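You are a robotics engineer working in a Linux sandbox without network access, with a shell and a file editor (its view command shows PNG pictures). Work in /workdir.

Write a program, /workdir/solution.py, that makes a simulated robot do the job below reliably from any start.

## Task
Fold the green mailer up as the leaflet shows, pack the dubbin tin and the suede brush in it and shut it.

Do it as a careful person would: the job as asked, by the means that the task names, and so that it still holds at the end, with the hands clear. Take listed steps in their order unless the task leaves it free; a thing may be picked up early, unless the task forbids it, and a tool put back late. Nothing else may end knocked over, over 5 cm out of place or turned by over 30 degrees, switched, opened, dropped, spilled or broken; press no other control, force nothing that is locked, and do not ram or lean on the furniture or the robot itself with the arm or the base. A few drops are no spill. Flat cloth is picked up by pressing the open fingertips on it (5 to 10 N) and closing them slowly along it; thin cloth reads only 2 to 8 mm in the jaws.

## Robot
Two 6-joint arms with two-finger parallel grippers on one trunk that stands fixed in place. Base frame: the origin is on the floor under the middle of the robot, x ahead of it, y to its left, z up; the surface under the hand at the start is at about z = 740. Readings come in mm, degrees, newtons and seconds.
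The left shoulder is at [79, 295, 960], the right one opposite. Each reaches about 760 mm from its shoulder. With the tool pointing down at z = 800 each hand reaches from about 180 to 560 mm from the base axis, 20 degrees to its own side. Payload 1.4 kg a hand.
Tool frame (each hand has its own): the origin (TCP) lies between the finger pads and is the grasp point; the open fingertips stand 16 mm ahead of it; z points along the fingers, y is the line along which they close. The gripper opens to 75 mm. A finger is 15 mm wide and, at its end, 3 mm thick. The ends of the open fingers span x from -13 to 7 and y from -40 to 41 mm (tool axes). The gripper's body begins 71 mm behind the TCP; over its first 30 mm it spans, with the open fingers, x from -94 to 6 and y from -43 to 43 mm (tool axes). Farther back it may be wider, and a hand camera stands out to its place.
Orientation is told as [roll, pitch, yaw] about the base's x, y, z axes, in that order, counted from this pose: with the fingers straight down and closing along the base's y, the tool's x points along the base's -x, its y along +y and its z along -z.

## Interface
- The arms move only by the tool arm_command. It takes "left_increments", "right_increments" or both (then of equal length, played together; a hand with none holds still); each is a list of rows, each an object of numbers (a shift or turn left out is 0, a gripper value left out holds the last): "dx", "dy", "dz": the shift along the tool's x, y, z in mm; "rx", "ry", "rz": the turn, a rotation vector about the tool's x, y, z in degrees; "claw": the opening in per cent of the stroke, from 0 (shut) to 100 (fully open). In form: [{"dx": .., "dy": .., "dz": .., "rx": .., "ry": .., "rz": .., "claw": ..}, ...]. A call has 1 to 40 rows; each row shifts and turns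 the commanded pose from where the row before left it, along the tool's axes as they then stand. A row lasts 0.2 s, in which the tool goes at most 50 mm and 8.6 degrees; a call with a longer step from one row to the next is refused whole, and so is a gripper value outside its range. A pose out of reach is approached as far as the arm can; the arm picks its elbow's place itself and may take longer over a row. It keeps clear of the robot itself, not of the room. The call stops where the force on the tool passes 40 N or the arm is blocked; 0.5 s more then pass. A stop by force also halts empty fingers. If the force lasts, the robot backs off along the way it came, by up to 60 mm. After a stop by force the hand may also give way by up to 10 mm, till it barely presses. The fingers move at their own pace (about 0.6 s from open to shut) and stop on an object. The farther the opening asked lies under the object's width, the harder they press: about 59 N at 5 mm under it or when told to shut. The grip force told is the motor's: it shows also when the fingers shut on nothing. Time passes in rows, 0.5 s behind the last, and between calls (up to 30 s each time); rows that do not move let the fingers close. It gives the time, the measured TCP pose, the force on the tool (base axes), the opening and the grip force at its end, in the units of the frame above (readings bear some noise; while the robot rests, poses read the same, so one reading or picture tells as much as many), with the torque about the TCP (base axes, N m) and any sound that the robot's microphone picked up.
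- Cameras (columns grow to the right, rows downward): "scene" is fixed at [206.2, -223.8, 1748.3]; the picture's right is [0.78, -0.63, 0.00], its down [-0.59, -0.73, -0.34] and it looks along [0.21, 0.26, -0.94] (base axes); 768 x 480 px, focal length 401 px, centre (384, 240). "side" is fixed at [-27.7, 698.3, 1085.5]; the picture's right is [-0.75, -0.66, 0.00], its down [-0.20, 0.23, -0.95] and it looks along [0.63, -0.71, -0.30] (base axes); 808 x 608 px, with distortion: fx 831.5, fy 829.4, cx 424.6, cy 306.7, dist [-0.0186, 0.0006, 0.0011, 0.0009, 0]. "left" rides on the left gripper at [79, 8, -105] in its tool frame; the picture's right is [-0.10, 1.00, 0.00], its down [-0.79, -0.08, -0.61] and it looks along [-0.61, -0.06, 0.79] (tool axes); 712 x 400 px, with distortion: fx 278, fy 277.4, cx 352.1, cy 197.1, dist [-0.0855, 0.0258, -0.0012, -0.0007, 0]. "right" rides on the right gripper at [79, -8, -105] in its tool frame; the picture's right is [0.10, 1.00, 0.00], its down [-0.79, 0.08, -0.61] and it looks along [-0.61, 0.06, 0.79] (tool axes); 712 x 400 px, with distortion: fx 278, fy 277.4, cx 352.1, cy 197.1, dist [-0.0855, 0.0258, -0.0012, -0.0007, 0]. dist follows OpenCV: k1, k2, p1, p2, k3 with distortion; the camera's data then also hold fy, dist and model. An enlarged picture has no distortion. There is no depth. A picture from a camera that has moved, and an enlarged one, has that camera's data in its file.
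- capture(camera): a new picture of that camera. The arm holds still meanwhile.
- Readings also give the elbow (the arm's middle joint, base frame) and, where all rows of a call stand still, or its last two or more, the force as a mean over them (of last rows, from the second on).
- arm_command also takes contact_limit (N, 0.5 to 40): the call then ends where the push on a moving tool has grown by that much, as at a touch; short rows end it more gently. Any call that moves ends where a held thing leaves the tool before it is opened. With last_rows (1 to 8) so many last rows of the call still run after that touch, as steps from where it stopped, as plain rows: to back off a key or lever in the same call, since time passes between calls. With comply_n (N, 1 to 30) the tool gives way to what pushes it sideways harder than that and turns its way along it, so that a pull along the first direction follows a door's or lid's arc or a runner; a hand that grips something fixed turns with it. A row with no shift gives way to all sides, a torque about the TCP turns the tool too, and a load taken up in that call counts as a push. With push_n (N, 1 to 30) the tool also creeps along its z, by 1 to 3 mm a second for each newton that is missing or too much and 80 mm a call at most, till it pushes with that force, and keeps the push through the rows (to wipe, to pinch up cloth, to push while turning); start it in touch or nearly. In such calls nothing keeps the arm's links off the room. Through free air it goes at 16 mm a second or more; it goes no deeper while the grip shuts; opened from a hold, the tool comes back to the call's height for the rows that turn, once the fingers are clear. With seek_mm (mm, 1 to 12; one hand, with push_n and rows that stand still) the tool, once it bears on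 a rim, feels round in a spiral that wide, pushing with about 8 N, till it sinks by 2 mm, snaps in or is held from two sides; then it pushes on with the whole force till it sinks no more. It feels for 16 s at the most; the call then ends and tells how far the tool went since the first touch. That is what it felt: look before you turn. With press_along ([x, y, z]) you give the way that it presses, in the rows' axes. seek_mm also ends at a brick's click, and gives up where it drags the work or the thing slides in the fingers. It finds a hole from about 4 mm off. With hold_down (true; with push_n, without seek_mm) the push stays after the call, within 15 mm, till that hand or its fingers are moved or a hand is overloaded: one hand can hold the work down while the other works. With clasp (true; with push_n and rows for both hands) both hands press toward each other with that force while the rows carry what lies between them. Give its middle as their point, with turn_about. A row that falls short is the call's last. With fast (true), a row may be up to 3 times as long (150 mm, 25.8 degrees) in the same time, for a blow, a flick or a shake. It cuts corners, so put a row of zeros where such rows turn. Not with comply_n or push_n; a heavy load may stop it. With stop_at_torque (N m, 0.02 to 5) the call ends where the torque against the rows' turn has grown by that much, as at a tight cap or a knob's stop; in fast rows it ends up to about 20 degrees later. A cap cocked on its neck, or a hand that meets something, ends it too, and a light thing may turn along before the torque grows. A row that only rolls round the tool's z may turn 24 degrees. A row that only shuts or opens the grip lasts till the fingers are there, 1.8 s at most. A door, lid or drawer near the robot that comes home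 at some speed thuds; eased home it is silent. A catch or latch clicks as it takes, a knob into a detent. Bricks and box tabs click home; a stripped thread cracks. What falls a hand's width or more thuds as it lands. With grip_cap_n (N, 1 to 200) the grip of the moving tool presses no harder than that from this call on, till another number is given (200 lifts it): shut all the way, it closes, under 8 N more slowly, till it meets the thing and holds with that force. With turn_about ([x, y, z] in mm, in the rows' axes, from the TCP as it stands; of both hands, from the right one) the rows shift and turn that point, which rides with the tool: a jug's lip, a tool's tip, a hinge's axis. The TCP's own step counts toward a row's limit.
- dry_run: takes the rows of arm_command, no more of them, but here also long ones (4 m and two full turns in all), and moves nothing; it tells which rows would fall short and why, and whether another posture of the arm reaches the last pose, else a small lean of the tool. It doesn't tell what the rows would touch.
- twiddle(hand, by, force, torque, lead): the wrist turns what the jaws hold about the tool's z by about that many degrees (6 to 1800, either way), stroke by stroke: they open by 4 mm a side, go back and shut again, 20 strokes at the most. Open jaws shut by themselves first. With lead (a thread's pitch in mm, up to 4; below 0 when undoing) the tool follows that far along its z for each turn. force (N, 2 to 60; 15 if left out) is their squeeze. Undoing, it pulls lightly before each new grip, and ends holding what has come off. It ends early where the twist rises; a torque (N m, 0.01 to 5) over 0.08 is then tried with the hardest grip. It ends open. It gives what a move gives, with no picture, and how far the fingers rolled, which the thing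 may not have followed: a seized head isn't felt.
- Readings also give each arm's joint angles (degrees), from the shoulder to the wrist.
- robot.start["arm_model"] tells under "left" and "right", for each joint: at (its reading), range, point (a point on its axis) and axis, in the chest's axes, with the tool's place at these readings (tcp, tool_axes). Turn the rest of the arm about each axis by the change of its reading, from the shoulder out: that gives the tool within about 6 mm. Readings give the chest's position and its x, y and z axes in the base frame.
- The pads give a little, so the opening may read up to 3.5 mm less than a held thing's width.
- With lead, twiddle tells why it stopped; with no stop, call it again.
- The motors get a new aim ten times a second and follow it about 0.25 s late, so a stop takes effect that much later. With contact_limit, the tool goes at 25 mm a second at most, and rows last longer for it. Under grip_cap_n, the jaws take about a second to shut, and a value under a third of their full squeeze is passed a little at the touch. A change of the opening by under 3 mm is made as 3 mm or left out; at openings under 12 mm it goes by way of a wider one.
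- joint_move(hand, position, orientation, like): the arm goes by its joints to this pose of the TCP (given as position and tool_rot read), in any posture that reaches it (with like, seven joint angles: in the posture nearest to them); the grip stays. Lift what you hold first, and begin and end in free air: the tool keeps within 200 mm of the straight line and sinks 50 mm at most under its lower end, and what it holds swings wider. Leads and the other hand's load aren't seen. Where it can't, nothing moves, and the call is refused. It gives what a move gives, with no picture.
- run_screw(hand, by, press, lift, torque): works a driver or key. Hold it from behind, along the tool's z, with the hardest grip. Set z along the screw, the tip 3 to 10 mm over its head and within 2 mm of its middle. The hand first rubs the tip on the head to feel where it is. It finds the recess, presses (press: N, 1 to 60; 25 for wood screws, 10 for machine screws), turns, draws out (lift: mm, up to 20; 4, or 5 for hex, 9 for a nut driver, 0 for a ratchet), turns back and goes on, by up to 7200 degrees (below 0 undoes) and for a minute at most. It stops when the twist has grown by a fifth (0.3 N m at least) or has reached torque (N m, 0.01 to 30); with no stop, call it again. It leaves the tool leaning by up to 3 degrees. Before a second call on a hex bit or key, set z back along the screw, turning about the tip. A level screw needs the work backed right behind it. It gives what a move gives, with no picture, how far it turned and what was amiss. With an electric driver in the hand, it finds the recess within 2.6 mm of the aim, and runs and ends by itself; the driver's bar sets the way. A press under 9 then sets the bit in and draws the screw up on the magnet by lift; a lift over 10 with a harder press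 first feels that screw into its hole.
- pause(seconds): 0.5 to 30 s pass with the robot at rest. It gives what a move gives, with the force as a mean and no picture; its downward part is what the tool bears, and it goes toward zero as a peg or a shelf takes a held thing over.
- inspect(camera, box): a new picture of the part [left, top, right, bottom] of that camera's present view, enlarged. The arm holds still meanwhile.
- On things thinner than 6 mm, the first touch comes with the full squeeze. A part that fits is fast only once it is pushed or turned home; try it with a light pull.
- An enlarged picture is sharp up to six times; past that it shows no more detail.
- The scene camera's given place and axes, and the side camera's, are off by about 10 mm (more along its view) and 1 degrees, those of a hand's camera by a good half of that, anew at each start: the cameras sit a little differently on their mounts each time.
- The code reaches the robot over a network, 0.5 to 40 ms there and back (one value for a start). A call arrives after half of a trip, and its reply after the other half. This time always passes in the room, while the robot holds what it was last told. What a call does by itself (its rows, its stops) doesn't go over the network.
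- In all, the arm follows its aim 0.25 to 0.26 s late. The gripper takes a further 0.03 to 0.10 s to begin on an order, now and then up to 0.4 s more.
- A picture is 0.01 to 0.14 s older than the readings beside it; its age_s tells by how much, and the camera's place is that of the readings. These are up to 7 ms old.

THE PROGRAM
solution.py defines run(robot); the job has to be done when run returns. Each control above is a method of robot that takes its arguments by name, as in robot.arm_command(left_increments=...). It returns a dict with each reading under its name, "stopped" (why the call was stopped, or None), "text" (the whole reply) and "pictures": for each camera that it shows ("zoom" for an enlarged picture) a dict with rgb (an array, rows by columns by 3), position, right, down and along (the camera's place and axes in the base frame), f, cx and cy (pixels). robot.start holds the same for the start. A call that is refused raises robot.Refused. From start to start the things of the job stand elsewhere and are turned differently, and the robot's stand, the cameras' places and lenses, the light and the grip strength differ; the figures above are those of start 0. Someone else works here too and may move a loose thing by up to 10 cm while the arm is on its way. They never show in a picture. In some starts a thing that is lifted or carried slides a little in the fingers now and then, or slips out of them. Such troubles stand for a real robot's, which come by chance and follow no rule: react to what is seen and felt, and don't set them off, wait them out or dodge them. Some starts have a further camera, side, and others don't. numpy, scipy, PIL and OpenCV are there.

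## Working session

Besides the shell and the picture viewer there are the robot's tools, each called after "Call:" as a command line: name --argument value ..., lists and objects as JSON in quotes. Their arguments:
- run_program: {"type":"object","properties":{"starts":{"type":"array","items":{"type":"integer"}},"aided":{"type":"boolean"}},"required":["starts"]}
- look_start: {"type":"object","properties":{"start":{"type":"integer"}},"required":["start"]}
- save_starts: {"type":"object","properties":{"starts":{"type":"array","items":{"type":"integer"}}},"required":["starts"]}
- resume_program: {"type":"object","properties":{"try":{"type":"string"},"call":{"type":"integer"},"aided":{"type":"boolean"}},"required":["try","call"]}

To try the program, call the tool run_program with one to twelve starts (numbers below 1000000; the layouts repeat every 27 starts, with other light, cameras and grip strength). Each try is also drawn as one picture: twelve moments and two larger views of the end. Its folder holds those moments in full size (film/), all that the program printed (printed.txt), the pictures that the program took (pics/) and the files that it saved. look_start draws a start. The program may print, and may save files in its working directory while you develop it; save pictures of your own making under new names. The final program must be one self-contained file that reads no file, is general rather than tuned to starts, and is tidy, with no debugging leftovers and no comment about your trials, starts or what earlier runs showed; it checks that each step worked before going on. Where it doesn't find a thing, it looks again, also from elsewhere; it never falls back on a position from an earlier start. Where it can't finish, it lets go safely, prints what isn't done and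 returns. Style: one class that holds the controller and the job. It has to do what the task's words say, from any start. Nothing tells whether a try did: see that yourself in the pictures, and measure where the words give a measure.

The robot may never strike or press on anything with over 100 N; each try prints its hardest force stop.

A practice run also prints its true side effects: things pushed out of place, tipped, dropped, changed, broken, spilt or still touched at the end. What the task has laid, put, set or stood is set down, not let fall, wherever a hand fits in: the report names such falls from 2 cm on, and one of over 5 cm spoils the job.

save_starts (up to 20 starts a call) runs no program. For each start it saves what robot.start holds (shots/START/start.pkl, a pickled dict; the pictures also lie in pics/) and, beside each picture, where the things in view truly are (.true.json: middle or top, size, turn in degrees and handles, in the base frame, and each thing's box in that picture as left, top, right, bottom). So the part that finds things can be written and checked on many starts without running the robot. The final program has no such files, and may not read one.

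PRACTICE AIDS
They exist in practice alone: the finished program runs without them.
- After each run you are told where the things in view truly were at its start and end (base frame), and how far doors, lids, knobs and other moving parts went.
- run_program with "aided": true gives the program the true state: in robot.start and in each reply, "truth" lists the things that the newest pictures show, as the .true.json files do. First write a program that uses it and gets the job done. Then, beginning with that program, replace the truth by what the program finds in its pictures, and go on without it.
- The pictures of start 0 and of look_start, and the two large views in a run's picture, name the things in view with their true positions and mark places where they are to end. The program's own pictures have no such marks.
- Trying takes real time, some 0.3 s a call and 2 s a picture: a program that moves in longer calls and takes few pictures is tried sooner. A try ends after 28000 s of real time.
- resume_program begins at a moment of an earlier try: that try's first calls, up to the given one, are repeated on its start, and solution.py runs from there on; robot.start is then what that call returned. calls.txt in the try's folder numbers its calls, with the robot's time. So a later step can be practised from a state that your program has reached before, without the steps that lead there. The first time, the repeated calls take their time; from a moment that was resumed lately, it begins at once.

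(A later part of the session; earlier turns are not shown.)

```bash
cd /workdir && cat src/c_model.py src/d_vision.py
```

```text
    # ------------------------------------------------------------ the mailer's shape

    def build_model(self):
        """Bounding planes of every panel, and sample points along the edges of both its faces."""
        planes, samples = [], []
        outlines = [outline.astype(np.float32) for *_, outline in PANELS.values()]
        for index, outline in enumerate(outlines):
            planes += [(index, 0, 0, 1, CARD, True), (index, 0, 0, -1, 0, True)]
            for a, b in zip(outline, np.roll(outline, -1, 0)):
                along = unit(b - a)
                out = np.array([along[1], -along[0]])
                beyond = tuple(map(float, (a + b) / 2 + out))
                crease = any(cv2.pointPolygonTest(other, beyond, False) > 0 for other in outlines)
                grown = out * CARD / 2 * crease
                planes.append((index, *out, 0, out @ (a + grown), crease))
                count = max(1, round(np.linalg.norm(b - a) / 8))
                for share in (np.arange(count) + 0.5) / count:
                    samples += [(index, *(a + (b - a) * share + grown), z, *along, 0) for z in (0, CARD)]
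        self.planes, self.samples = np.array(planes), np.array(samples)

    @staticmethod
    def panel_frames(state):
        """Turn and shift of every panel from the flat blank, given the creases' angles."""
        frames = {"base": (np.eye(3), np.zeros(3))}
        bends = turn([np.append(PANELS[name][2], 0) * state[slot] for name, slot in CREASES.items()])
        for name, bend in zip(CREASES, bends):
            rotation, shift = frames[PANELS[name][0]]
            pivot = np.append(PANELS[name][1], CARD / 2)
            frames[name] = (rotation @ bend, rotation @ (pivot - bend @ pivot) + shift)
        return frames

    def place_samples(self, state):
        """Points and directions of the edge samples, and the panels' planes, in the mailer's frame."""
        rotations, shifts = map(np.array, zip(*self.panel_frames(state).values()))
        own, of_plane = self.samples[:, 0].astype(int), self.planes[:, 0].astype(int)
        points = np.einsum("nij,nj->ni", rotations[own], self.samples[:, 1:4]) + shifts[own]
        tangents = np.einsum("nij,nj->ni", rotations[own], self.samples[:, 4:])
        normals = np.einsum("nij,nj->ni", rotations[of_plane], self.planes[:, 1:4])
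        return points, tangents, normals, self.planes[:, 4] + (normals * shifts[of_plane]).sum(1)

    def cast(self, eye, rays, normals, offsets):
        """For each ray: the panel that it meets first (or -1), and whether the spot is green."""
        slope = normals.astype(np.float32) @ rays.T.astype(np.float32) + np.float32(1e-9)
        depth = (offsets - normals @ eye).astype(np.float32)[:, None] / slope
        firsts = np.searchsorted(self.planes[:, 0], np.arange(len(PANELS)))
        entering = np.where(slope < 0, depth, np.float32(0))
        enter = np.maximum.reduceat(entering, firsts)
        leave = np.minimum.reduceat(np.where(slope > 0, depth, np.float32(np.inf)), firsts)
        enter[enter >= leave] = np.inf
        panel, nearest = enter.argmin(0), enter.min(0)
        green = (entering[self.planes[:, 5] > 0] == nearest).any(0)
        return np.where(np.isfinite(nearest), panel, -1), green

    def green_edges(self, view, state, panels=None):
        """Samples where the picture should pass from green to something else: index, pixel, way out."""
        eye, axes = self.camera_at_mailer(view, state)
        points, tangents, normals, offsets = self.place_samples(state)
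        pixels = self.project(view, eye, axes, points)
        along = self.project(view, eye, axes, points + tangents) - pixels
        across = along[:, ::-1] * (1, -1) / (np.linalg.norm(along, axis=1)[:, None] + 1e-9)
        usable = (self.pick(view["clear"], pixels) > 0.5) & ((points - eye) @ axes[:, 2] > 30)
        if panels is not None:
            usable &= np.isin(self.samples[:, 0], [list(PANELS).index(name) for name in panels])
        index = np.flatnonzero(usable)
        probes = np.vstack([pixels[index] + across[index] * step for step in (-0.8, 0.8)])
        panel, green = self.cast(eye, self.rays(view, axes, probes), normals, offsets)
        panel, green = panel.reshape(2, -1), green.reshape(2, -1)
        keep = (green[0] != green[1]) & (panel == self.samples[index, 0]).any(0)
        index, open_side = index[keep], (panel[:, keep] < 0).any(0)
        ways = across[index] * np.where(green[0, keep], 1, -1)[:, None]
        beyond = self.cast(eye, self.rays(view, axes, pixels[index] + 4 * ways), normals, offsets)[1]
        wide = ~(open_side & beyond)
        return index[wide], pixels[index[wide]], ways[wide]

    # ------------------------------------------------------------ pictures

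    def prepare(self, picture, side=0):
        """A picture without distortion, with its colour maps and the camera's place on its carrier."""
        f, cx, cy = picture["f"], picture["cx"], picture["cy"]
        rgb = np.ascontiguousarray(picture["rgb"])
        if picture.get("dist") is not None:
            lens = np.array([[f, 0, cx], [0, picture["fy"], cy], [0, 0, 1]])
            rgb = cv2.undistort(rgb, lens, np.array(picture["dist"]), None,
                                np.array([[f, 0, cx], [0, f, cy], [0, 0, 1]]))
        colour = cv2.GaussianBlur(rgb.astype(np.float32), (0, 0), 0.8) * self.gain[side]
        red, green, blue = colour.transpose(2, 0, 1)
        total, chroma = red + green + blue + 30, colour.max(2) - colour.min(2)
        grey = chroma < 0.2 * colour.max(2) + 3
        arm = cv2.morphologyEx(grey.astype(np.uint8), cv2.MORPH_OPEN, np.ones((7, 7), np.uint8))
        view = {"side": side, "f": f, "centre": np.array([cx, cy]), "colour": colour, "chroma": chroma,
                "green": np.clip(((green - np.maximum(red, blue)) / total - 0.045) / 0.05, -1, 1),
                "clear": 1 - cv2.dilate(arm, np.ones((5, 5), np.uint8)).astype(np.float32),
                "yellow": (green - blue) / total, "hue": (red - green) / (abs(red - blue) + 10)}
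        eye = np.array(picture["position"], float)
        axes = Rotation.from_matrix(np.stack([picture[key] for key in ("right", "down", "along")], 1)).as_matrix()
        if not side:
            return {**view, "carrier": (eye, np.eye(3)), "eye": np.zeros(3), "axes": axes}
        position, rotation = self.reading(side)
        view.update(carrier=(position + rotation @ TIP, rotation), axes=rotation.T @ axes,
                    eye=rotation.T @ (eye - position) - TIP + self.mount[side])
        inner = self.opening(side) / 2 - 2
        finger = np.array([(x, inner + y, z) for z, xs, thick in FINGER for x in xs for y in (0, thick + 4)])
        for part in (finger, finger * (1, -1, 1), np.array(PALM)):
            hull = cv2.convexHull(self.project(view, view["eye"], view["axes"], part).astype(np.int32))
            cv2.fillConvexPoly(view["clear"], hull, 0)
        return view

    def balance(self, side):
        """Take this camera's colour cast from the wood of the bench."""
        view = self.prepare(self.robot.start["pictures"][HANDS.get(side, "scene")], side)
        colours = np.dstack([self.top_view(view, band, (330, -330), (600, 380), CELL)
                             for band in cv2.split(view["colour"])])
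        red, green, blue = colours.transpose(2, 0, 1)
        wood = (red > 0.9 * green) & (green > 1.2 * blue)
        if wood.mean() > 0.05:
            self.gain[side] = np.float32(WOOD / np.median(colours[wood], 0))

    def capture(self, side=0):
        camera = HANDS.get(side, "scene")
        if side:
            self.wait(0.5)
        return self.prepare(self.robot.capture(camera=camera)["pictures"][camera], side)

    def enlarge(self, points, margin):
        """An enlarged scene picture round these points of the room."""
        eye, axes = self.camera(self.scene, self.state)
        pixels = self.project(self.scene, eye, axes, points)
        margin *= self.scene["f"] / (eye[2] - BENCH)
        size = np.array(self.scene["green"].shape[::-1])
        low, high = np.clip(pixels.min(0) - margin, 0, size - 40), np.clip(pixels.max(0) + margin, 40, size)
        reply = self.robot.inspect(camera="scene", box=[int(value) for value in (*low, *high)])
        return self.prepare(reply["pictures"]["zoom"])

    def camera(self, view, state):
        """Where the camera of this view is in the room."""
        side, (position, rotation), error = view["side"], view["carrier"], state[CAMERAS[view["side"]]]
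        if side:
            position, rotation = self.turn_joints(side, position, rotation, state[JOINTS[side]])
        true = rotation @ turn(error[:3])
        return position + rotation @ error[3:] + true @ view["eye"], true @ view["axes"]

    def camera_at_mailer(self, view, state):
        eye, axes = self.camera(view, state)
        back = spin(-state[2])
        return back @ (eye - (*state[:2], BENCH)), back @ axes

    @staticmethod
    def project(view, eye, axes, points):
        local = (points - eye) @ axes
        return view["centre"] + view["f"] * local[..., :2] / np.maximum(local[..., 2:], 1)

    @staticmethod
    def rays(view, axes, pixels):
        flat = (pixels - view["centre"]) / view["f"]
        return flat @ axes[:, :2].T + axes[:, 2]

    @staticmethod
    def pick(image, pixels):
        """The image's values at these pixels, 0 outside it."""
        if not pixels.size:
            return np.zeros(pixels.shape[:-1])
        grid = np.clip(pixels, -9, 9999).astype(np.float32).reshape(len(pixels), -1, 2)
        return cv2.remap(image, grid, None, cv2.INTER_LINEAR).reshape(pixels.shape[:-1])

    def top_view(self, view, image, low, high, cell, height=0):
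        """The image laid onto a level plane, as a grid indexed by x and y from the corner low."""
        xs, ys = np.meshgrid(*(np.arange(a, b, cell) for a, b in zip(low, high)), indexing="ij")
        points = np.stack([xs, ys, np.full(xs.shape, BENCH + height)], -1)
        return self.pick(image, self.project(view, *self.camera(view, self.state), points))

    def shadow(self, view, solids, centre, cell, height=0):
        """The convex solids as the camera sees them on a level plane, in a square grid round centre."""
        eye = self.camera(view, self.state)[0]
        outlines = [(eye + (solid - eye) * (BENCH + height - eye[2]) / (solid[:, 2:] - eye[2]))[:, :2] - centre
                    for solid in solids]
        half = int((max(abs(outline).max() for outline in outlines) + 14) / cell)
        mask = np.zeros((2 * half + 1, 2 * half + 1), np.uint8)
        for outline in outlines:
            corners = np.round((outline[:, ::-1] / cell + half) * 16).astype(np.int32)
            cv2.fillConvexPoly(mask, cv2.convexHull(corners), 1, shift=4)
        return mask

    @staticmethod
    def best_match(grid, mask, rim):
        """Contrast and cell of the place where the grid is highest on the mask and lowest round it."""
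        ring = cv2.dilate(mask, cv2.getStructuringElement(cv2.MORPH_ELLIPSE, (2 * rim + 1,) * 2)) - mask
        kernel = (mask / mask.sum() - ring / ring.sum()).astype(np.float32)
        contrast = cv2.filter2D(grid, -1, kernel, borderType=cv2.BORDER_CONSTANT)
        return contrast.max(), np.array(np.unravel_index(contrast.argmax(), contrast.shape))

    def calibrate_mount(self, side, view):
        """Shift the hand's camera on its mount so that the open fingertips lie where it sees them."""
        rays = []
        for tip in FINGERTIPS:
            column, row = self.project(view, view["eye"], view["axes"], tip).astype(int) - (30, 32)
            window = view["chroma"][row:row + 70, column:column + 60]
            dull = (window < 0.55 * np.percentile(window[:8], 20)).astype(np.uint8)
            labels = cv2.connectedComponents(cv2.morphologyEx(dull, cv2.MORPH_OPEN, np.ones((2, 2), np.uint8)))[1]
            rows, columns = np.nonzero(labels == np.bincount(labels[-1], labels[-1] > 0).argmax())
            peak = np.array([column + columns[rows <= rows.min() + 2].mean(), row + rows.min()])
            rays.append(self.rays(view, view["axes"], peak))
        depths = np.linalg.lstsq(np.stack([rays[0], -rays[1]], 1), FINGERTIPS[0] - FINGERTIPS[1], rcond=None)[0]
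        shift = FINGERTIPS.mean(0) - view["eye"] - depths @ rays / 2
        if np.linalg.norm(shift) > 18:
            return False
        self.mount[side] = self.mount[side] + shift
        view["eye"] = view["eye"] + shift
        return True

    # ------------------------------------------------------------ finding the mailer

    def edge_profiles(self, view, pixels, ways, steps):
        """From -1 to 1: how clearly green ends at these steps along each pixel's way out."""
        spots = pixels[:, None] + ways[:, None] * steps[:, None]
        inside, outside = (self.pick(view["green"], spots + ways[:, None] * step) for step in (-1.5, 1.5))
        return (inside - outside) / 2 * self.pick(view["clear"], spots)

    def agreement(self, view, state, slack=1.5, panels=None):
        """How many of the expected edges the picture shows, and how many are expected."""
        _, pixels, ways = self.green_edges(view, state, panels)
        strengths = self.edge_profiles(view, pixels, ways, np.arange(-slack, slack + 0.1))
        return np.clip(strengths.max(1, initial=0) / 0.6, 0, 1).sum(), len(pixels)

    def merit(self, view, state, slack):
        """How well the picture bears a state out, by the edges and by the green within the silhouette."""
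        shown, expected = self.agreement(view, state, slack)
        pixels = self.project(view, *self.camera_at_mailer(view, state), self.place_samples(state)[0])
        silhouette = np.zeros(view["green"].shape, np.uint8)
        for index in range(len(PANELS)):
            outline = np.round(pixels[self.samples[:, 0] == index]).astype(np.int32)
            cv2.fillConvexPoly(silhouette, cv2.convexHull(outline), 1)
        return shown - 0.45 * expected + np.vdot(view["green"] * view["clear"], silhouette) / 70

    def align(self, view, state, reaches, panels=None):
        """Draw the model's edges onto the picture's: the new state, and what is then known of it."""
        creases = [] if panels else list(CREASES.values())
        slots = np.r_[POSE, JOINTS.get(view["side"], []), CAMERAS[view["side"]], creases].astype(int)
        prior = information = np.linalg.inv(self.spread)
        for reach in reaches:
            index, pixels, ways = self.green_edges(view, state, panels)
            if len(index) < 12:
                break
            steps = np.arange(-reach, reach + 0.1, 0.5)
            profiles = self.edge_profiles(view, pixels, ways, steps)
            best = (profiles * (1 - 0.4 * abs(steps) / reach)).argmax(1)
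            peaks = np.maximum(profiles, 0) ** 2 * (abs(steps - steps[best, None]) <= 2)
            gaps, found = peaks @ steps / (peaks.sum(1) + 1e-9), peaks.max(1) > 0.16
            points = self.place_samples(state)[0][index]
            slopes = np.zeros((len(index), len(state)))
            for slot in slots:
                nudged = state + 0.01 * np.eye(len(state))[slot]
                moved = self.place_samples(nudged)[0][index] if slot in CREASES.values() else points
                shifted = self.project(view, *self.camera_at_mailer(view, nudged), moved)
                slopes[:, slot] = ((shifted - pixels) * ways).sum(1) / 0.01
            change = np.zeros(len(state))
            for width in (reach / 2, reach / 4, reach / 6, reach / 8):
                weights = found / (1 + ((gaps - slopes @ change) / max(1, width)) ** 2) / max(1.5, reach / 3) ** 2
                information = prior + slopes.T @ (slopes * weights[:, None])
                change = np.linalg.solve(information, slopes.T @ (weights * gaps) - prior @ (state - self.state))
            state = state + change
        return state, information

    def search_mailer(self, view, reach, swing):
        """The state with the mailer put where its silhouette best matches the green in the view."""
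        low, high = self.state[:2] - reach - 260, self.state[:2] + reach + 260
        grid = self.top_view(view, view["green"] * view["clear"], low, high, CELL)
        points = self.place_samples(self.state)[0]
        matches = []
        for yaw in self.state[2] + np.arange(-swing, swing + 1, 4):
            placed = points @ spin(yaw).T + (*self.state[:2], BENCH)
            solids = [placed[self.samples[:, 0] == index] for index in range(len(PANELS))]
            contrast, cell = self.best_match(grid, self.shadow(view, solids, self.state[:2], CELL), 3)
            matches.append((contrast, *(low + cell * CELL), yaw))
        return np.r_[max(matches)[1:], self.state[3:]]

    def scan_creases(self, view, state, names, slack):
        """The state with these creases at the angles that the picture bears out best."""
        slots, trials = [CREASES[name] for name in names], []
        spans = [(*SPANS[name.split()[-1]], len(names) * (3 if name in LONG_ARMED else 5)) for name in names]
        for angles in (state[slots], *product(*(np.arange(*span) for span in spans))):
            trial = state.copy()
            trial[slots] = angles
            trials.append((self.merit(view, trial, slack) - abs(trial - self.state)[slots].sum() / 25, trial))
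        return max(trials, key=lambda trial: trial[0])[1]

    def misfits(self, view):
        """The bent creases of those panels whose edges the picture does not show where they are expected."""
        index, pixels, ways = self.green_edges(view, self.state)
        missing = self.edge_profiles(view, pixels, ways, np.arange(-2.5, 2.6)).max(1, initial=0) < 0.3
        names = set()
        for number, (name, (parent, *_)) in enumerate(PANELS.items()):
            own = missing[self.samples[index, 0] == number]
            if own.sum() >= max(6, len(own) / 2):
                names |= {name, parent, name.replace("inner", "outer")}
        return names & self.bent

    def fit_mailer(self, view, unsure=(), search=None, thorough=False, enough=GOOD_FIT):
        """Update the state from a picture, trying the unsure creases over their spans.

        Gives the share of the expected edges that were found, or None where too few are in view.
        """
        loose = set()
        for name, (parent, *_) in PANELS.items():
            if name in unsure or parent in loose:
                loose.add(name)
        firm = [name for name in PANELS if name not in loose]
        deviations = self.random.multivariate_normal(np.zeros(len(self.state)), self.spread, 6)
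        deviations[:, list(CREASES.values())] = 0
        starts = [self.search_mailer(view, *search)] if search else []
        best = None
        for start in (*starts, self.state, *(self.state + deviations)):
            state = self.align(view, start, (24, 16, 10, 6, 3), firm)[0]
            shown, expected = self.agreement(view, state, 2.5, firm)
            if best is None or shown - 0.45 * expected > best[0]:
                best = shown - 0.45 * expected, state
            if shown > 0.85 * expected > 25:
                break
        state = best[1]
        worked = self.bent.intersection(unsure)
        singles = [(name,) for name in CREASES if name in worked and not name.endswith("top")]
        pairs = [pair for pair in CHAINS if thorough and set(pair) <= worked]
        for slack, groups in ((4.5, pairs), (3.5, singles), (2.5, singles)):
            for names in groups:
                state = self.scan_creases(view, state, names, slack)
        state, information = self.align(view, state, (8, 5, 3, 3))
        shown, expected = self.agreement(view, state)
        if expected < 25:
            return None
        if shown > enough * expected:
            self.state, self.spread = state, np.linalg.inv(information)
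        return shown / expected

    def doubt(self, slots, amount):
        """Widen the uncertainty of these entries of the state."""
        slots = np.arange(len(self.state))[slots]
        self.spread[slots, slots] += np.square(amount)

    def doubt_hand(self, side, tip, rotation, angle, distance):
        """Widen the uncertainty of an arm's joints, by what turns and shifts its fingertips this much in this pose."""
        axes, pivots = self.joints(side, tip, rotation)
        effects = np.hstack([axes / angle, np.radians(np.cross(axes, tip - pivots)) / distance])
        self.spread[JOINTS[side], JOINTS[side]] += np.linalg.inv(effects @ effects.T)

    # ------------------------------------------------------------ finding the things and the free bench

    def colour_of(self, view, name):
        """From -1 to 1: how much each pixel looks like the tin, the brush or the bench."""
        yellow, hue = view["yellow"], view["hue"]
        wood = (yellow > 0.06) & (hue > 0.05) & (hue < 0.6)
        if wood.mean() > 0.15 or view["side"] not in self.wood:
            self.wood[view["side"]] = np.median(yellow[wood]), np.median(hue[wood])
        wood_yellow, wood_hue = self.wood[view["side"]]
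        dull = np.clip((0.55 * wood_yellow - yellow) / 0.02, -1, 1)
        if name == "tin":
            return np.where(dull > 0, dull * np.clip(0.4 - yellow / 0.06, 0.1, 1), dull).astype(np.float32)
        redder = np.clip(18 * (hue - wood_hue) / (1 - wood_hue) - 1.5, -1, 1)
        if name == "brush":
            beech = np.minimum(redder, (wood_hue + 0.3 - hue) / 0.04).clip(-1)
            return np.where(dull > 0, -0.3, beech).astype(np.float32)
        lit = np.sign(view["colour"][..., 1] - 0.4 * WOOD[1])
        return np.min([-dull, -redder, lit, (hue - wood_hue + 0.1) / 0.03], 0).clip(-1).astype(np.float32)

    def find_thing(self, view, name, centre, reach, floor=0):
        """Contrast and pose of the best match for the tin or the brush within reach of centre."""
        image = self.colour_of(view, name)
        if name == "tin":
            return self.find_shape(view, image, *THINGS[name], [0], centre, reach, floor)
        return max((self.find_shape(view, image, *shape, range(0, 180, 9), centre, reach, floor)
                    for shape in (THINGS[name], TIPPED_BRUSH)), key=lambda match: match[0])

    def find_shape(self, view, image, outline, heights, yaws, centre, reach, floor):
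        """Contrast and pose of the best match for an upright prism, first on a coarse grid and then on a fine one."""
        height = floor + np.mean(heights)
        for cell in (3.0, 1.0):
            low = np.array(centre[:2]) - reach - 100
            grid = self.top_view(view, image, low, low + 2 * (reach + 100), cell, height)
            matches = []
            for yaw in yaws:
                solid = np.array([(*corner, floor + z) for corner in outline for z in heights]) @ spin(yaw).T
                mask = self.shadow(view, [solid + (*centre[:2], BENCH)], centre[:2], cell, height)
                contrast, place = self.best_match(grid, mask, round(7 / cell))
                matches.append((contrast, *(low + place * cell), yaw))
            contrast, *centre = max(matches)
            yaws, reach = centre[2] + np.arange(-8, 9, 2) if len(yaws) > 1 else yaws, 15
        return contrast, np.array(centre)

    def note_bench(self, view):
        """Add the bare wood that this view shows to the map of the bench."""
        wood = self.top_view(view, self.colour_of(view, "bench"), *ROOM, CELL) > 0
        eye = self.camera(view, self.state)[0]
        self.bare |= wood & (np.linalg.norm(self.cells - eye[:2], axis=-1) < 1.3 * (eye[2] - BENCH))
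```

```bash
cd /workdir && grep '^#\|^!!' runs/113_start141/log.txt | cut -c1-160 | tail -8; sh lg.sh 113_start141 26 | cut -c1-220 | tail -50; cat refit.py; cat src/dev.py
```

```text
#20 t998.7 [F=88 B=88 lid=-15 tk=-2 lfe=90 lbe=84 lo=50 lt=56 li=10 rfe=89 rbe=89 ro=90 rt=80 ri=99 M=455,-16,-89] -> roll the left wall in
#21 t1057.3 [F=89 B=89 lid=-15 tk=-2 lfe=89 lbe=89 lo=90 lt=82 li=97 rfe=90 rbe=90 ro=90 rt=80 ri=99 M=453,-19,-89] -> pack the brush
#22 t1100.8 [F=89 B=89 lid=-15 tk=-2 lfe=89 lbe=89 lo=90 lt=82 li=97 rfe=90 rbe=90 ro=90 rt=80 ri=99 M=453,-19,-89] -> pack the brush
#23 t1145.1 [F=89 B=89 lid=-15 tk=-2 lfe=89 lbe=89 lo=90 lt=82 li=97 rfe=90 rbe=90 ro=90 rt=80 ri=99 M=459,-19,-88] brush(27 5 15 0) -> pack the tin
#24 t1187.2 [F=89 B=89 lid=-15 tk=-2 lfe=89 lbe=89 lo=90 lt=82 li=97 rfe=90 rbe=90 ro=90 rt=80 ri=99 M=459,-19,-88] tin(-27 16 13 ) brush(28 5 15 0) -> fold the
#25 t1257.0 [F=90 B=91 lfe=90 lbe=90 lo=90 lt=82 li=97 rfe=90 rbe=90 ro=90 rt=80 ri=99 rw=102 M=466,-16,-87] tin(-26 13 13 ) brush(28 -1 15 -1) -> fold the left
#26 t1322.6 [F=90 B=91 lfe=90 lbe=90 lo=90 lt=82 li=97 lw=102 rfe=90 rbe=90 ro=90 rt=80 ri=99 rw=102 M=472,-17,-88] tin(-27 10 13 ) brush(28 -3 15 -1) -> turn t
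!! Not done: could not turn the box sideways (the mailer cannot be made out); the steps after that are left undone.
#26 t1322.6 [F=90 B=91 lfe=90 lbe=90 lo=90 lt=82 li=97 lw=102 rfe=90 rbe=90 ro=90 rt=80 ri=99 rw=102 M=472,-17,-88] tin(-27 10 13 ) brush(28 -3 15 -1) -> turn the box sideways
  [1328] l grip_lid.fly (45 40 224) e(-5 4 -4) F(0 0 1) o60
  [1329] l grip_lid.fly (46 40 222) e(-6 3 -2) F(-1 2 0) o60
  [1330] l grip_lid.fly (38 46 221) e(2 -3 -1) F(-1 1 1) o60
  fit75 left q0.94/91 dM(4 -5 0.1) [ 0.1 -0.1  0.2 -1.3 -0.1 -2.4]   0.1s
  [1334] l grip_lid (4 52 138) e(6 -1 0) F(2 0 -1) o60
  [1336] l grip_lid.steer (11 43 131) e(5 -3 6) F(-2 4 0) o60
  [1336] l grip_lid.steer (10 43 133) e(5 -4 8) F(-1 3 -1) o60
  [1337] l grip_lid.steer (9 42 133) e(5 -4 7) F(1 1 -1) o60
  [1340] l grip_lid.grip (9 43 134) e(5 -4 7) F(0 0 0) o2 | lid=8 M=474,-17,-88 in= tin(-27 10 13 ) brush(27 -3 15 -1)
  [1345] l  (-57 -46 133) e(-9 -2 2) F(-2 -2 1) o2 | lid=6 tk=-2 M=431,-4,-1 in= tin(-35 6 13 ) brush(20 -3 15 -6)
  [1346] l drop_lid.jaws (-6 35 133) e(-3 8 2) F(-1 1 0) o44 | lid=0
  [1348] l drop_lid (-34 23 199) e(-7 10 8) F(0 0 -1) o44
  [1350] l clear_hands.re (313 395 207) e(-3 5 8) F(-1 0 0) o44
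 fit76 scene q0.56/143 dM(4 4 1.0)    1.0s
 fit77 scene q0.58/143 dM(4 4 1.0)   THOROUGH lw,rw,lid 1.8s
 fit78 scene q0.57/152 dM(4 4 1.0)    2.0s
 fit79 scene q0.57/152 dM(4 4 1.0)   THOROUGH lw,rw,lid 1.9s
 fit80 scene q0.59/146 dM(4 4 1.0)    2.2s
 fit81 scene q0.59/146 dM(4 4 1.0)   THOROUGH lw,rw,lid 2.3s
!! Not done: could not turn the box sideways (the mailer cannot be made out); the steps after that are left undone.
END t1351 calls 753 wall 1914
"""load(run,n) -> (packer, view, pkl)"""
import pickle,glob,sys,numpy as np,cv2
src=''.join(open(f).read() for f in sorted(glob.glob('/workdir/src/?_*.py'))); S=type(sys)('S'); exec(compile(src,'S','exec'),S.__dict__)
np.set_printoptions(precision=1,suppress=True,linewidth=200)
class Rb: start=pickle.load(open('/workdir/shots/0/start.pkl','rb'))
def load(run,n):
    D=pickle.load(open(glob.glob(f'/workdir/runs/{run}/f{n}.pkl')[0],'rb')); m=S.MailerPacker(Rb); m.reply=D['reply']; m.mount=D['mount']; m.gain=D.get('gain',m.gain); m.state,m.spread=[a.copy() for a in D['before']]
    raw=dict(D['raw']); raw['rgb']=cv2.imdecode(raw['png'],1); return m,m.prepare(raw,D['side']),D


import pickle, time, traceback, base64, zlib, sys
np.set_printoptions(precision=1, suppress=True, linewidth=200)
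TN={'front':'front wall','back':'back wall','lid':'lid','tuck':'tuck flap'}
for w in ('left','right'): TN.update({f'{w} front ear':f'{w} front ear',f'{w} back ear':f'{w} back ear',f'{w} outer':f'{w} outer wall',f'{w} top':f'{w} wall top',f'{w} inner':f'{w} inner wall',f'{w} wing':f'{w} lid wing'})
SH={n:{'front':'F','back':'B','lid':'lid','tuck':'tk'}.get(n) or ''.join(w[0] for w in n.split()) for n in CREASES}
class Spy:
    def __init__(s,r): s.r=r; s.start=r.start; s.Refused=r.Refused; s.n=0; s.d=None
    def __getattr__(s,k):
        def f(**kw):
            o=getattr(s.r,k)(**kw); s.n+=1; s.d.note(o); return o
        return f
class Dev(MailerPacker):
    def __init__(s,robot):
        s.f=open('log.txt','w',buffering=1); s.T={}; s.shown={}; s.t=0; s.k=0; s.nv=0; s.goal=''
        spy=Spy(robot); spy.d=s; super().__init__(spy); s.note(robot.start)
    def log(s,*a): print(*a,file=s.f)
    def note(s,r):
        s.t=r.get('t',s.t); s.T.update({t['name']:t for t in r.get('truth',[])})
    def true(s):
        o={SH[k]:round(s.T['green mailer '+n]['now']) for k,n in TN.items() if 'green mailer '+n in s.T}; m=s.T.get('green mailer')
        if m: o['M']='%d,%d,%d'%(*m['centre'][:2],m['yaw'])+(',t%d'%m['tilt'] if m['tilt'] else '')
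        return o
    def delta(s):
        now=s.true(); now['in']=s.inside() or 0; o=' '.join(f'{k}={v}' for k,v in now.items() if v!=s.shown.get(k,0)); s.shown=now; return o
    def line(s,side,tag):
        fr=sys._getframe(2); names=[]
        while fr and fr.f_code.co_name not in('attempt','run'): names.append(fr.f_code.co_name); fr=fr.f_back
        names=[n for n in names[::-1][1:] if n not in('move','shift')]
        f=lambda v:' '.join('%.0f'%(x+0) for x in np.round(v)+0.); a=s.tip(side)
        F=s.basis.T@np.array(s.reply[HANDS[side]+'_contact_force']); r=s.reply
        s.log(f"  [{s.t:.0f}] {HANDS[side][0]} {'.'.join(names)[:14]}{tag} ({f(a)}) e({f(s.aim(side)-a)}) F({f(F)}) o{s.opening(side):.0f}{' H%.0f'%np.linalg.norm(r[HANDS[-side]+'_contact_force']) if -side in s.busy else ''} |",s.delta(),(r.get('stopped') or '')[:40],r.get('heard') or '',*['SHORT '+str(r[k])[:90] for k in r if 'out of reach' in k])
    def send(s,side,rows,**o):
        try: return super().send(side,rows,**o)
        finally: s.line(side,'')
    def wait(s,t):
        super().wait(t)
        if t>.5: s.log(f'  wait {t} |',s.delta())
    def overlay(s,v,tag):
        im=v['colour'].clip(0,255).astype(np.uint8).copy(); i,px,w=s.green_edges(v,s.state); ok=s.edge_profiles(v,px,w,np.arange(-1.5,1.6)).max(1,initial=0)>.35
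        for q,k in zip(px,ok): cv2.circle(im,tuple(map(int,q*8)),10,(255,255,0) if k else (255,0,0),-1,cv2.LINE_AA,3)
        cv2.putText(im,f'{s.nv} {tag}',(5,20),0,.6,(255,255,255),2); cv2.imwrite(f'o{s.nv}.jpg',im[...,::-1])
    def prepare(s,p,side=0):
        v=super().prepare(p,side); v['raw']=p; return v
    def fit_mailer(s,v,unsure=(),search=None,thorough=False,enough=GOOD_FIT):
        s.nv+=1; before=(s.state.copy(),s.spread.copy()); t=time.process_time(); side=v['side']
        tip0=side and s.tip(side); q=super().fit_mailer(v,unsure,search,thorough,enough)
        raw={k:a for k,a in v['raw'].items() if k!='rgb'}; raw['png']=cv2.imencode('.png',np.ascontiguousarray(v['raw']['rgb']))[1]
        pickle.dump(dict(raw=raw,side=side,reply={k:a for k,a in s.reply.items() if k not in('pictures','truth')},mount=s.mount,gain=s.gain,before=before,unsure=set(unsure),search=search,T=s.T,after=s.state),open(f'f{s.nv}.pkl','wb'))
        s.overlay(v,f"{HANDS.get(side,'scene')} {q or 0:.2f} {s.goal}"); T=s.true(); m=s.T.get('green mailer'); e=''
        if m: e='dM(%.0f %.0f %.1f)'%(*(s.state[:2]-m['centre'][:2]),wrap(s.state[2]-m['yaw']))
        bad=' '.join(f'{SH[n]}:{s.state[k]:.0f}/{T[SH[n]]}' for n,k in CREASES.items() if SH[n] in T and n[-3:] not in('top','ner') and abs(s.state[k]-T[SH[n]])>(3 if n in LONG_ARMED else 7))
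        for w in('left','right'):
            a=s.state[CREASES[w+' top']]+s.state[CREASES[w+' inner']]; b=T.get(w[0]+'t',0)+T.get(w[0]+'i',0)
            if abs(a-b)>12: bad+=f' {w[0]}sum:{a:.0f}/{b}'
        s.log(f"{'  ' if side else ' '}fit{s.nv} {HANDS.get(side,'scene')} q{q or 0:.2f}/{s.agreement(v,s.state)[1]} {e}",s.state[JOINTS[side]] if side else '',bad and 'OFF '+bad,('THOROUGH '+','.join(SH[n] for n in unsure)) if thorough and unsure else '','%.1fs'%(time.process_time()-t))
        return q
    def find_thing(s,v,name,c,reach,floor=0):
        o=super().find_thing(v,name,c,reach,floor); t=s.T.get({'tin':'dubbin tin','brush':'suede brush'}[name])
        s.log(f"  find {name} {HANDS.get(v['side'],'scene')} c{o[0]:.2f} {o[1]}",*(['true',t['centre'],t['yaw'],t['tilt']] if t else [])); return o
    def inside(s):
        m=s.T.get('green mailer'); o=''
        for n in ('dubbin tin','suede brush'):
            if m and n in s.T:
                p=spin(-m['yaw'])@(np.array(s.T[n]['centre'])-[*m['centre'][:2],740])
                if abs(p[0])<100 and abs(p[1])<70: o+=' %s(%.0f %.0f %.0f %s)'%(n.split()[1],*p,'%.0f'%wrap(s.T[n]['yaw']-m['yaw']-90,180) if 'brush' in n else '')
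        return o
    KEEP=('gain','command','locked','missed','bent','last_bent','gap','brush_seated','mount','busy','holding','clicks','state','spread','unsure','wood','things','contents','tries','edge','end','room','hub','desk','lead','berth','point','goal','k','nv')
    def get_bearings(s):
        if RESUME:
            D=pickle.loads(zlib.decompress(base64.b64decode(RESUME))); p=D.pop('scene'); p['rgb']=np.zeros(p.pop('shape'),np.uint8); s.__dict__.update(D); s.arms=D['arms']; s.room=s.room.astype(np.float32); s.scene=s.prepare(p); s.reply=s.robot.start; [s.lock({'front ear':90,'back ear':90,'outer':90,'top':80,'inner':99},k) or (crease('outer',-k) in s.locked and s.lock({'front':89.5,'back':90.3})) for k in HANDS if 'locked' not in D and s.angle('outer',k)>80]; return
        super().get_bearings(); cv2.imwrite('room.png',np.dstack([np.minimum(s.room*3,255),s.bare*90,s.bare*90])[::-1,::-1].astype(np.uint8))
        s.log('BEARINGS edge',s.edge,'end',s.end,'hub',s.hub,'desk',s.desk,'berth',s.berth,'mount',*s.mount.values(),'err',s.state[19:31])
    def next_step(s):
        D={k:getattr(s,k) for k in s.KEEP if hasattr(s,k)}; D['arms']=s.arms; D['room']=np.minimum(s.room,255).astype(np.uint8); p=s.scene['raw']; D['scene']={**{k:a for k,a in p.items() if k!='rgb'},'shape':p['rgb'].shape}
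        pickle.dump((s.t,D),open(f's{s.k}.pkl','wb'))
        st=super().next_step(); s.log(f"#{s.k} t{s.t:.1f} [{' '.join(f'{k}={v}' for k,v in s.true().items() if v not in (0,1,-1))}]{s.inside()} ->",st and st[0]); s.k+=1
        if st and STOP and any(w in st[0] for w in STOP.split('|')) or s.k>LAST: raise SystemExit
        return st
def run(robot):
    if RESUME: robot.start.setdefault('arm_model',None); robot.start.setdefault('chest position',[0,0,960])
    d=Dev(robot); t=time.time(); import builtins
    globals()['print']=lambda *a,file=None:builtins.print(*([] if file else ['!!']),*a,file=d.f)
    try: d.run()
    except SystemExit: pass
    except Exception: d.log('!! EXC',traceback.format_exc()[-900:])
    d.log('END t%.0f calls %d wall %.0f'%(d.t,d.robot.n,time.time()-t))
```

View /workdir/runs/113_start141/o76.jpg

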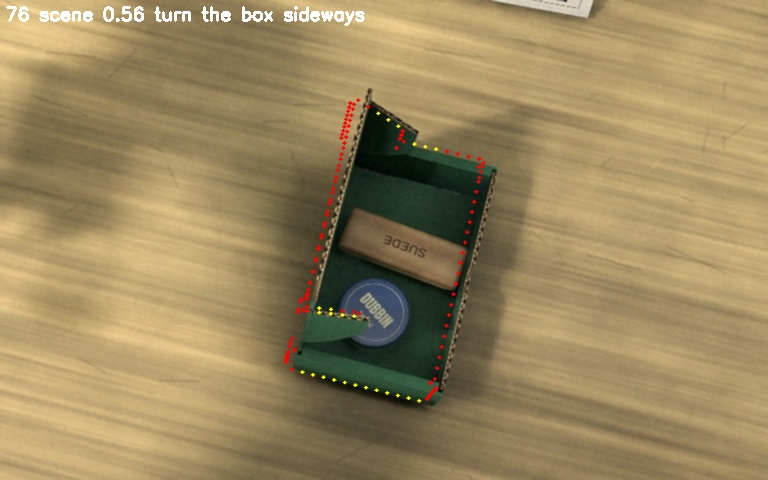

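```bash
cd /workdir && cat src/f_place.py | sed -n '1,140p'; grep -h 'scene q' runs/113_start141/log.txt | awk '{print $1,$3}' | tr '\n' ' '
```

```text
    # ------------------------------------------------------------ the tin and the brush

    def out_of_the_way(self, points):
        """How far these points lie outside the area that the mailer and the hands at work sweep."""
        def beside(start, end, radius):
            along = np.subtract(end, start)
            share = np.clip((points - start) @ along / (along @ along + 1), 0, 1)
            return np.linalg.norm(points - start - share[..., None] * along, axis=-1) - radius

        gaps = [beside(self.desk + (0, 120), self.desk - (0, 120), 125), beside(self.desk, self.desk, 200)]
        if self.angle("back") < 55:
            gaps.append(beside(self.berth[:2], self.berth[:2] - (0, 170 * self.lead), 125))
            gaps.append(beside(self.berth[:2], self.desk, 200))
        if self.angle("lid") < 4 > self.angle("back") and not self.at(self.berth, 30, 14):
            gaps.append(beside(self.in_room(BLANK_CENTRE)[:2], self.hub, BLANK_RADIUS))
        return np.min(gaps, 0)

    def grip_ways(self, side, name, points, yaw, tilt):
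        """Headings in which the hand might lean to take a thing at these points, and how awkward each is."""
        ways = np.arange(0, 360, 15) if name == "tin" or yaw is None else yaw + np.array([0, 180])
        rotations, points = np.array([lean(way, tilt, way) for way in ways]), points[..., None, :]
        box = self.state[:2] if self.angle("back") > 20 else self.desk
        fit = np.linalg.norm(points + (rotations @ (80, 0, -120))[:, :2] - box, axis=-1) > 160
        fit &= self.can_work(side, points, rotations, 0 if yaw is None else 40)
        strain = self.twist(side, points, rotations) + 45 * ~self.can_work(side, points, rotations)
        return ways, np.where(fit, strain, np.inf)

    def parking(self, name):
        """The best pose in which to leave a thing, and by how much that beats where it is."""
        pose, size = self.things[name], THINGS[name][0][:, 0].max()
        side = 1 if pose[1] < self.hub[1] else -1
        points = np.vstack([self.cells[::2, ::2].reshape(-1, 2), pose[:2]])
        ways, strain = self.grip_ways(side, name, points - (25, 0), None, GRIP_TILT)
        strain = np.maximum(strain, self.grip_ways(side, name, points + (0, 20 * side), None, GRIP_TILT)[1])
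        seen = self.project(self.scene, *self.camera(self.scene, self.state), np.c_[points, points[:, 0] * 0 + BENCH])
        seen = self.pick(np.ones_like(self.scene["green"]), seen[:, None] + [(-35, -35), (35, 35)]).min(1)
        worth = np.minimum(self.out_of_the_way(points) - size, 25) + 15 * seen
        here = worth[-1] - 40 * np.isinf(self.grip_ways(side, name, pose[:2], pose[2], GRIP_TILT)[1].min())
        fit = (self.clearance(points) > size + 22) & (self.from_brink(points) > size + 18) & (strain.min(1) < 70)
        fit &= -side * (points[:, 1] - self.hub[1]) > 100
        for other in self.things.values():
            fit &= (other is pose) | (np.linalg.norm(points - other[:2], axis=1) > 130)
        worth = np.where(fit, worth - np.linalg.norm(points - pose[:2], axis=1) / 50, -np.inf)
        best = worth.argmax()
        return np.r_[points[best], ways[strain[best].argmin()]], worth[best] - here

    def sight(self, side, name, floor):
        """Where this hand's camera sees a thing, in a frame that has its origin where the thing should be.

        If it is missed twice at a place where the scene camera keeps finding it, the scene camera is believed.
        """
        contrast, seen = self.find_thing(self.capture(side), name, self.things[name], 40, floor)
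        x, y, _ = self.basis.T @ (seen - self.things[name])
        if contrast > CONFIRMED and abs(x) < 20 and abs(y) < 25:
            return x, y
        missed, self.missed = self.missed, self.things[name][:2]
        if np.linalg.norm(self.missed - missed) > 8:
            raise RuntimeError(f"the {name} is not where it was")
        return 0, 0

    def choose_grip(self, side, name, tilts):
        """The first of these tilts with which the hand can get at a thing, and the frame to work in."""
        pose = self.things[name]
        for tilt in tilts:
            ways, strain = self.grip_ways(side, name, pose[:2], pose[2], tilt)
            for way in ways[strain.argsort()][:np.isfinite(strain).sum()]:
                self.use_frame((*pose[:2], way + 90))
                if self.passable(side, [*APPROACH, (0, -6, -2)], wall_hand(0, tilt)):
                    return tilt
        return None

    def take(self, side, name, tilts):
        """Pick a thing up; the frame is then the thing's, with the hand leaning toward its -y."""
        tilt = self.choose_grip(side, name, tilts)
        if tilt is None:
            return False
        self.fly(side, APPROACH, wall_hand(0, tilt), 75)
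        x, y = self.sight(side, name, 0)
        floor = self.touch(side, x, y, start=40) - 3
        self.fly(side, [(x, y, floor + 40), (x, y - 25, floor + 65)])
        x, y = self.sight(side, name, floor)
        self.fly(side, [(x, y + 4, floor + 36), (x, y + 4, floor + 10)])
        self.grip(side, 25, *WIDTHS[name])
        self.shift(side, UP * 32, step=12)
        return True

    def set_down(self, side, name, floor):
        """Lower what the hand holds until it stands."""
        self.check_grip(side, *WIDTHS[name])
        for limit in (4, 7):
            self.move(side, (*self.aim(side)[:2], floor - 4), step=3, contact_limit=limit)
            if self.tip(side)[2] < floor + 17:
                break

    def park(self, name):
        """Set a thing down where it is out of the way and easy to take again."""
        pose = self.parking(name)[0]
        side = 1 if self.things[name][1] < self.hub[1] else -1
        if not self.take(side, name, (GRIP_TILT, 30, 18, 5)):
            self.draw_near(side, name)
            return
        rotation, height = self.attitude(side), self.aim(side)[2]
        self.use_frame((*pose[:2], pose[2] + 90))
        self.move(side, (0, 4, height), rotation, step=22, rest=2)
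        self.things[name] = pose
        self.move(side, (0, 4, 24), step=8)
        self.set_down(side, name, 0)
        self.jaws(side, 75)
        self.shift(side, UP * 70)

    def draw_near(self, side, name):
        """Hook the shut fingers behind a thing that is too far to grip, and pull it toward the shoulder."""
        pose = self.things[name]
        home = self.shoulder(side)[:2] - pose[:2]
        way = bearing(home)
        self.use_frame((*pose[:2], way))
        skew, depth = (wrap(pose[2] + 90 - way, 180), 17) if name == "brush" else (0, 27)
        if abs(skew) > 62:
            skew, depth = wrap(skew + 90, 180), 47
        hook = UP * 9 - heading(skew) * depth - (26, 0, 0)
        rotation = self.within_reach(side, hook, lean(0, 25, 90 * side))
        self.fly(side, [hook + (120, 0, 140), hook + UP * 45], rotation, 0)
        pull = 130 * heading(skew * 0.6)
        self.move(side, [hook, hook + pull], rotation, step=7, rest=2)
        self.shift(side, UP * 70)
        self.things[name] = pose + self.basis @ pull * 0.8

    def pack(self, name):
        """Lower a thing into the box, the brush slantwise for the sake of room, and stow it."""
        side = 1 if self.things[name][1] < self.state[1] else -1
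        if not self.take(side, name, (GRIP_TILT,)):
            self.park(name)
            return
        self.use_frame(self.state, side)
        x, slant = (18 * side, spin(56)) if name == "brush" else (STOWAGE[name][0] * side, spin(0))
        entry, start = (x, 0, 0) + slant @ (0, 4, 0), self.aim(side)
        self.move(side, (max(start[0], 200), *start[1:]), step=22)
        self.move(side, [(200, -30, start[2]), (165, -30, 80)], wall_hand(0, GRIP_TILT), step=22, rest=2)
        self.glance(side)
fit1 q0.99/355 fit2 q0.96/327 fit5 q0.95/326 fit6 q0.95/327 fit7 q0.95/328 fit9 q0.98/305 fit10 q0.98/305 fit11 q0.97/309 fit13 q0.98/336 fit15 q0.98/334 fit18 q0.98/328 fit21 q0.98/269 fit24 q0.99/242 fit29 q0.93/245 fit30 q0.96/255 fit32 q0.88/262 fit33 q0.95/261 fit37 q0.80/288 fit38 q0.80/290 fit42 q0.91/337 fit45 q0.89/329 fit48 q0.98/306 fit51 q0.97/344 fit54 q0.96/259 fit57 q0.97/246 fit60 q0.96/264 fit63 q0.95/199 fit64 q0.95/195 fit66 q0.94/194 fit68 q0.94/195 fit71 q0.93/199 fit74 q0.91/202 fit76 q0.56/143 fit77 q0.58/143 fit78 q0.57/152 fit79 q0.57/152 fit80 q0.59/146 fit81 q0.59/146 
```

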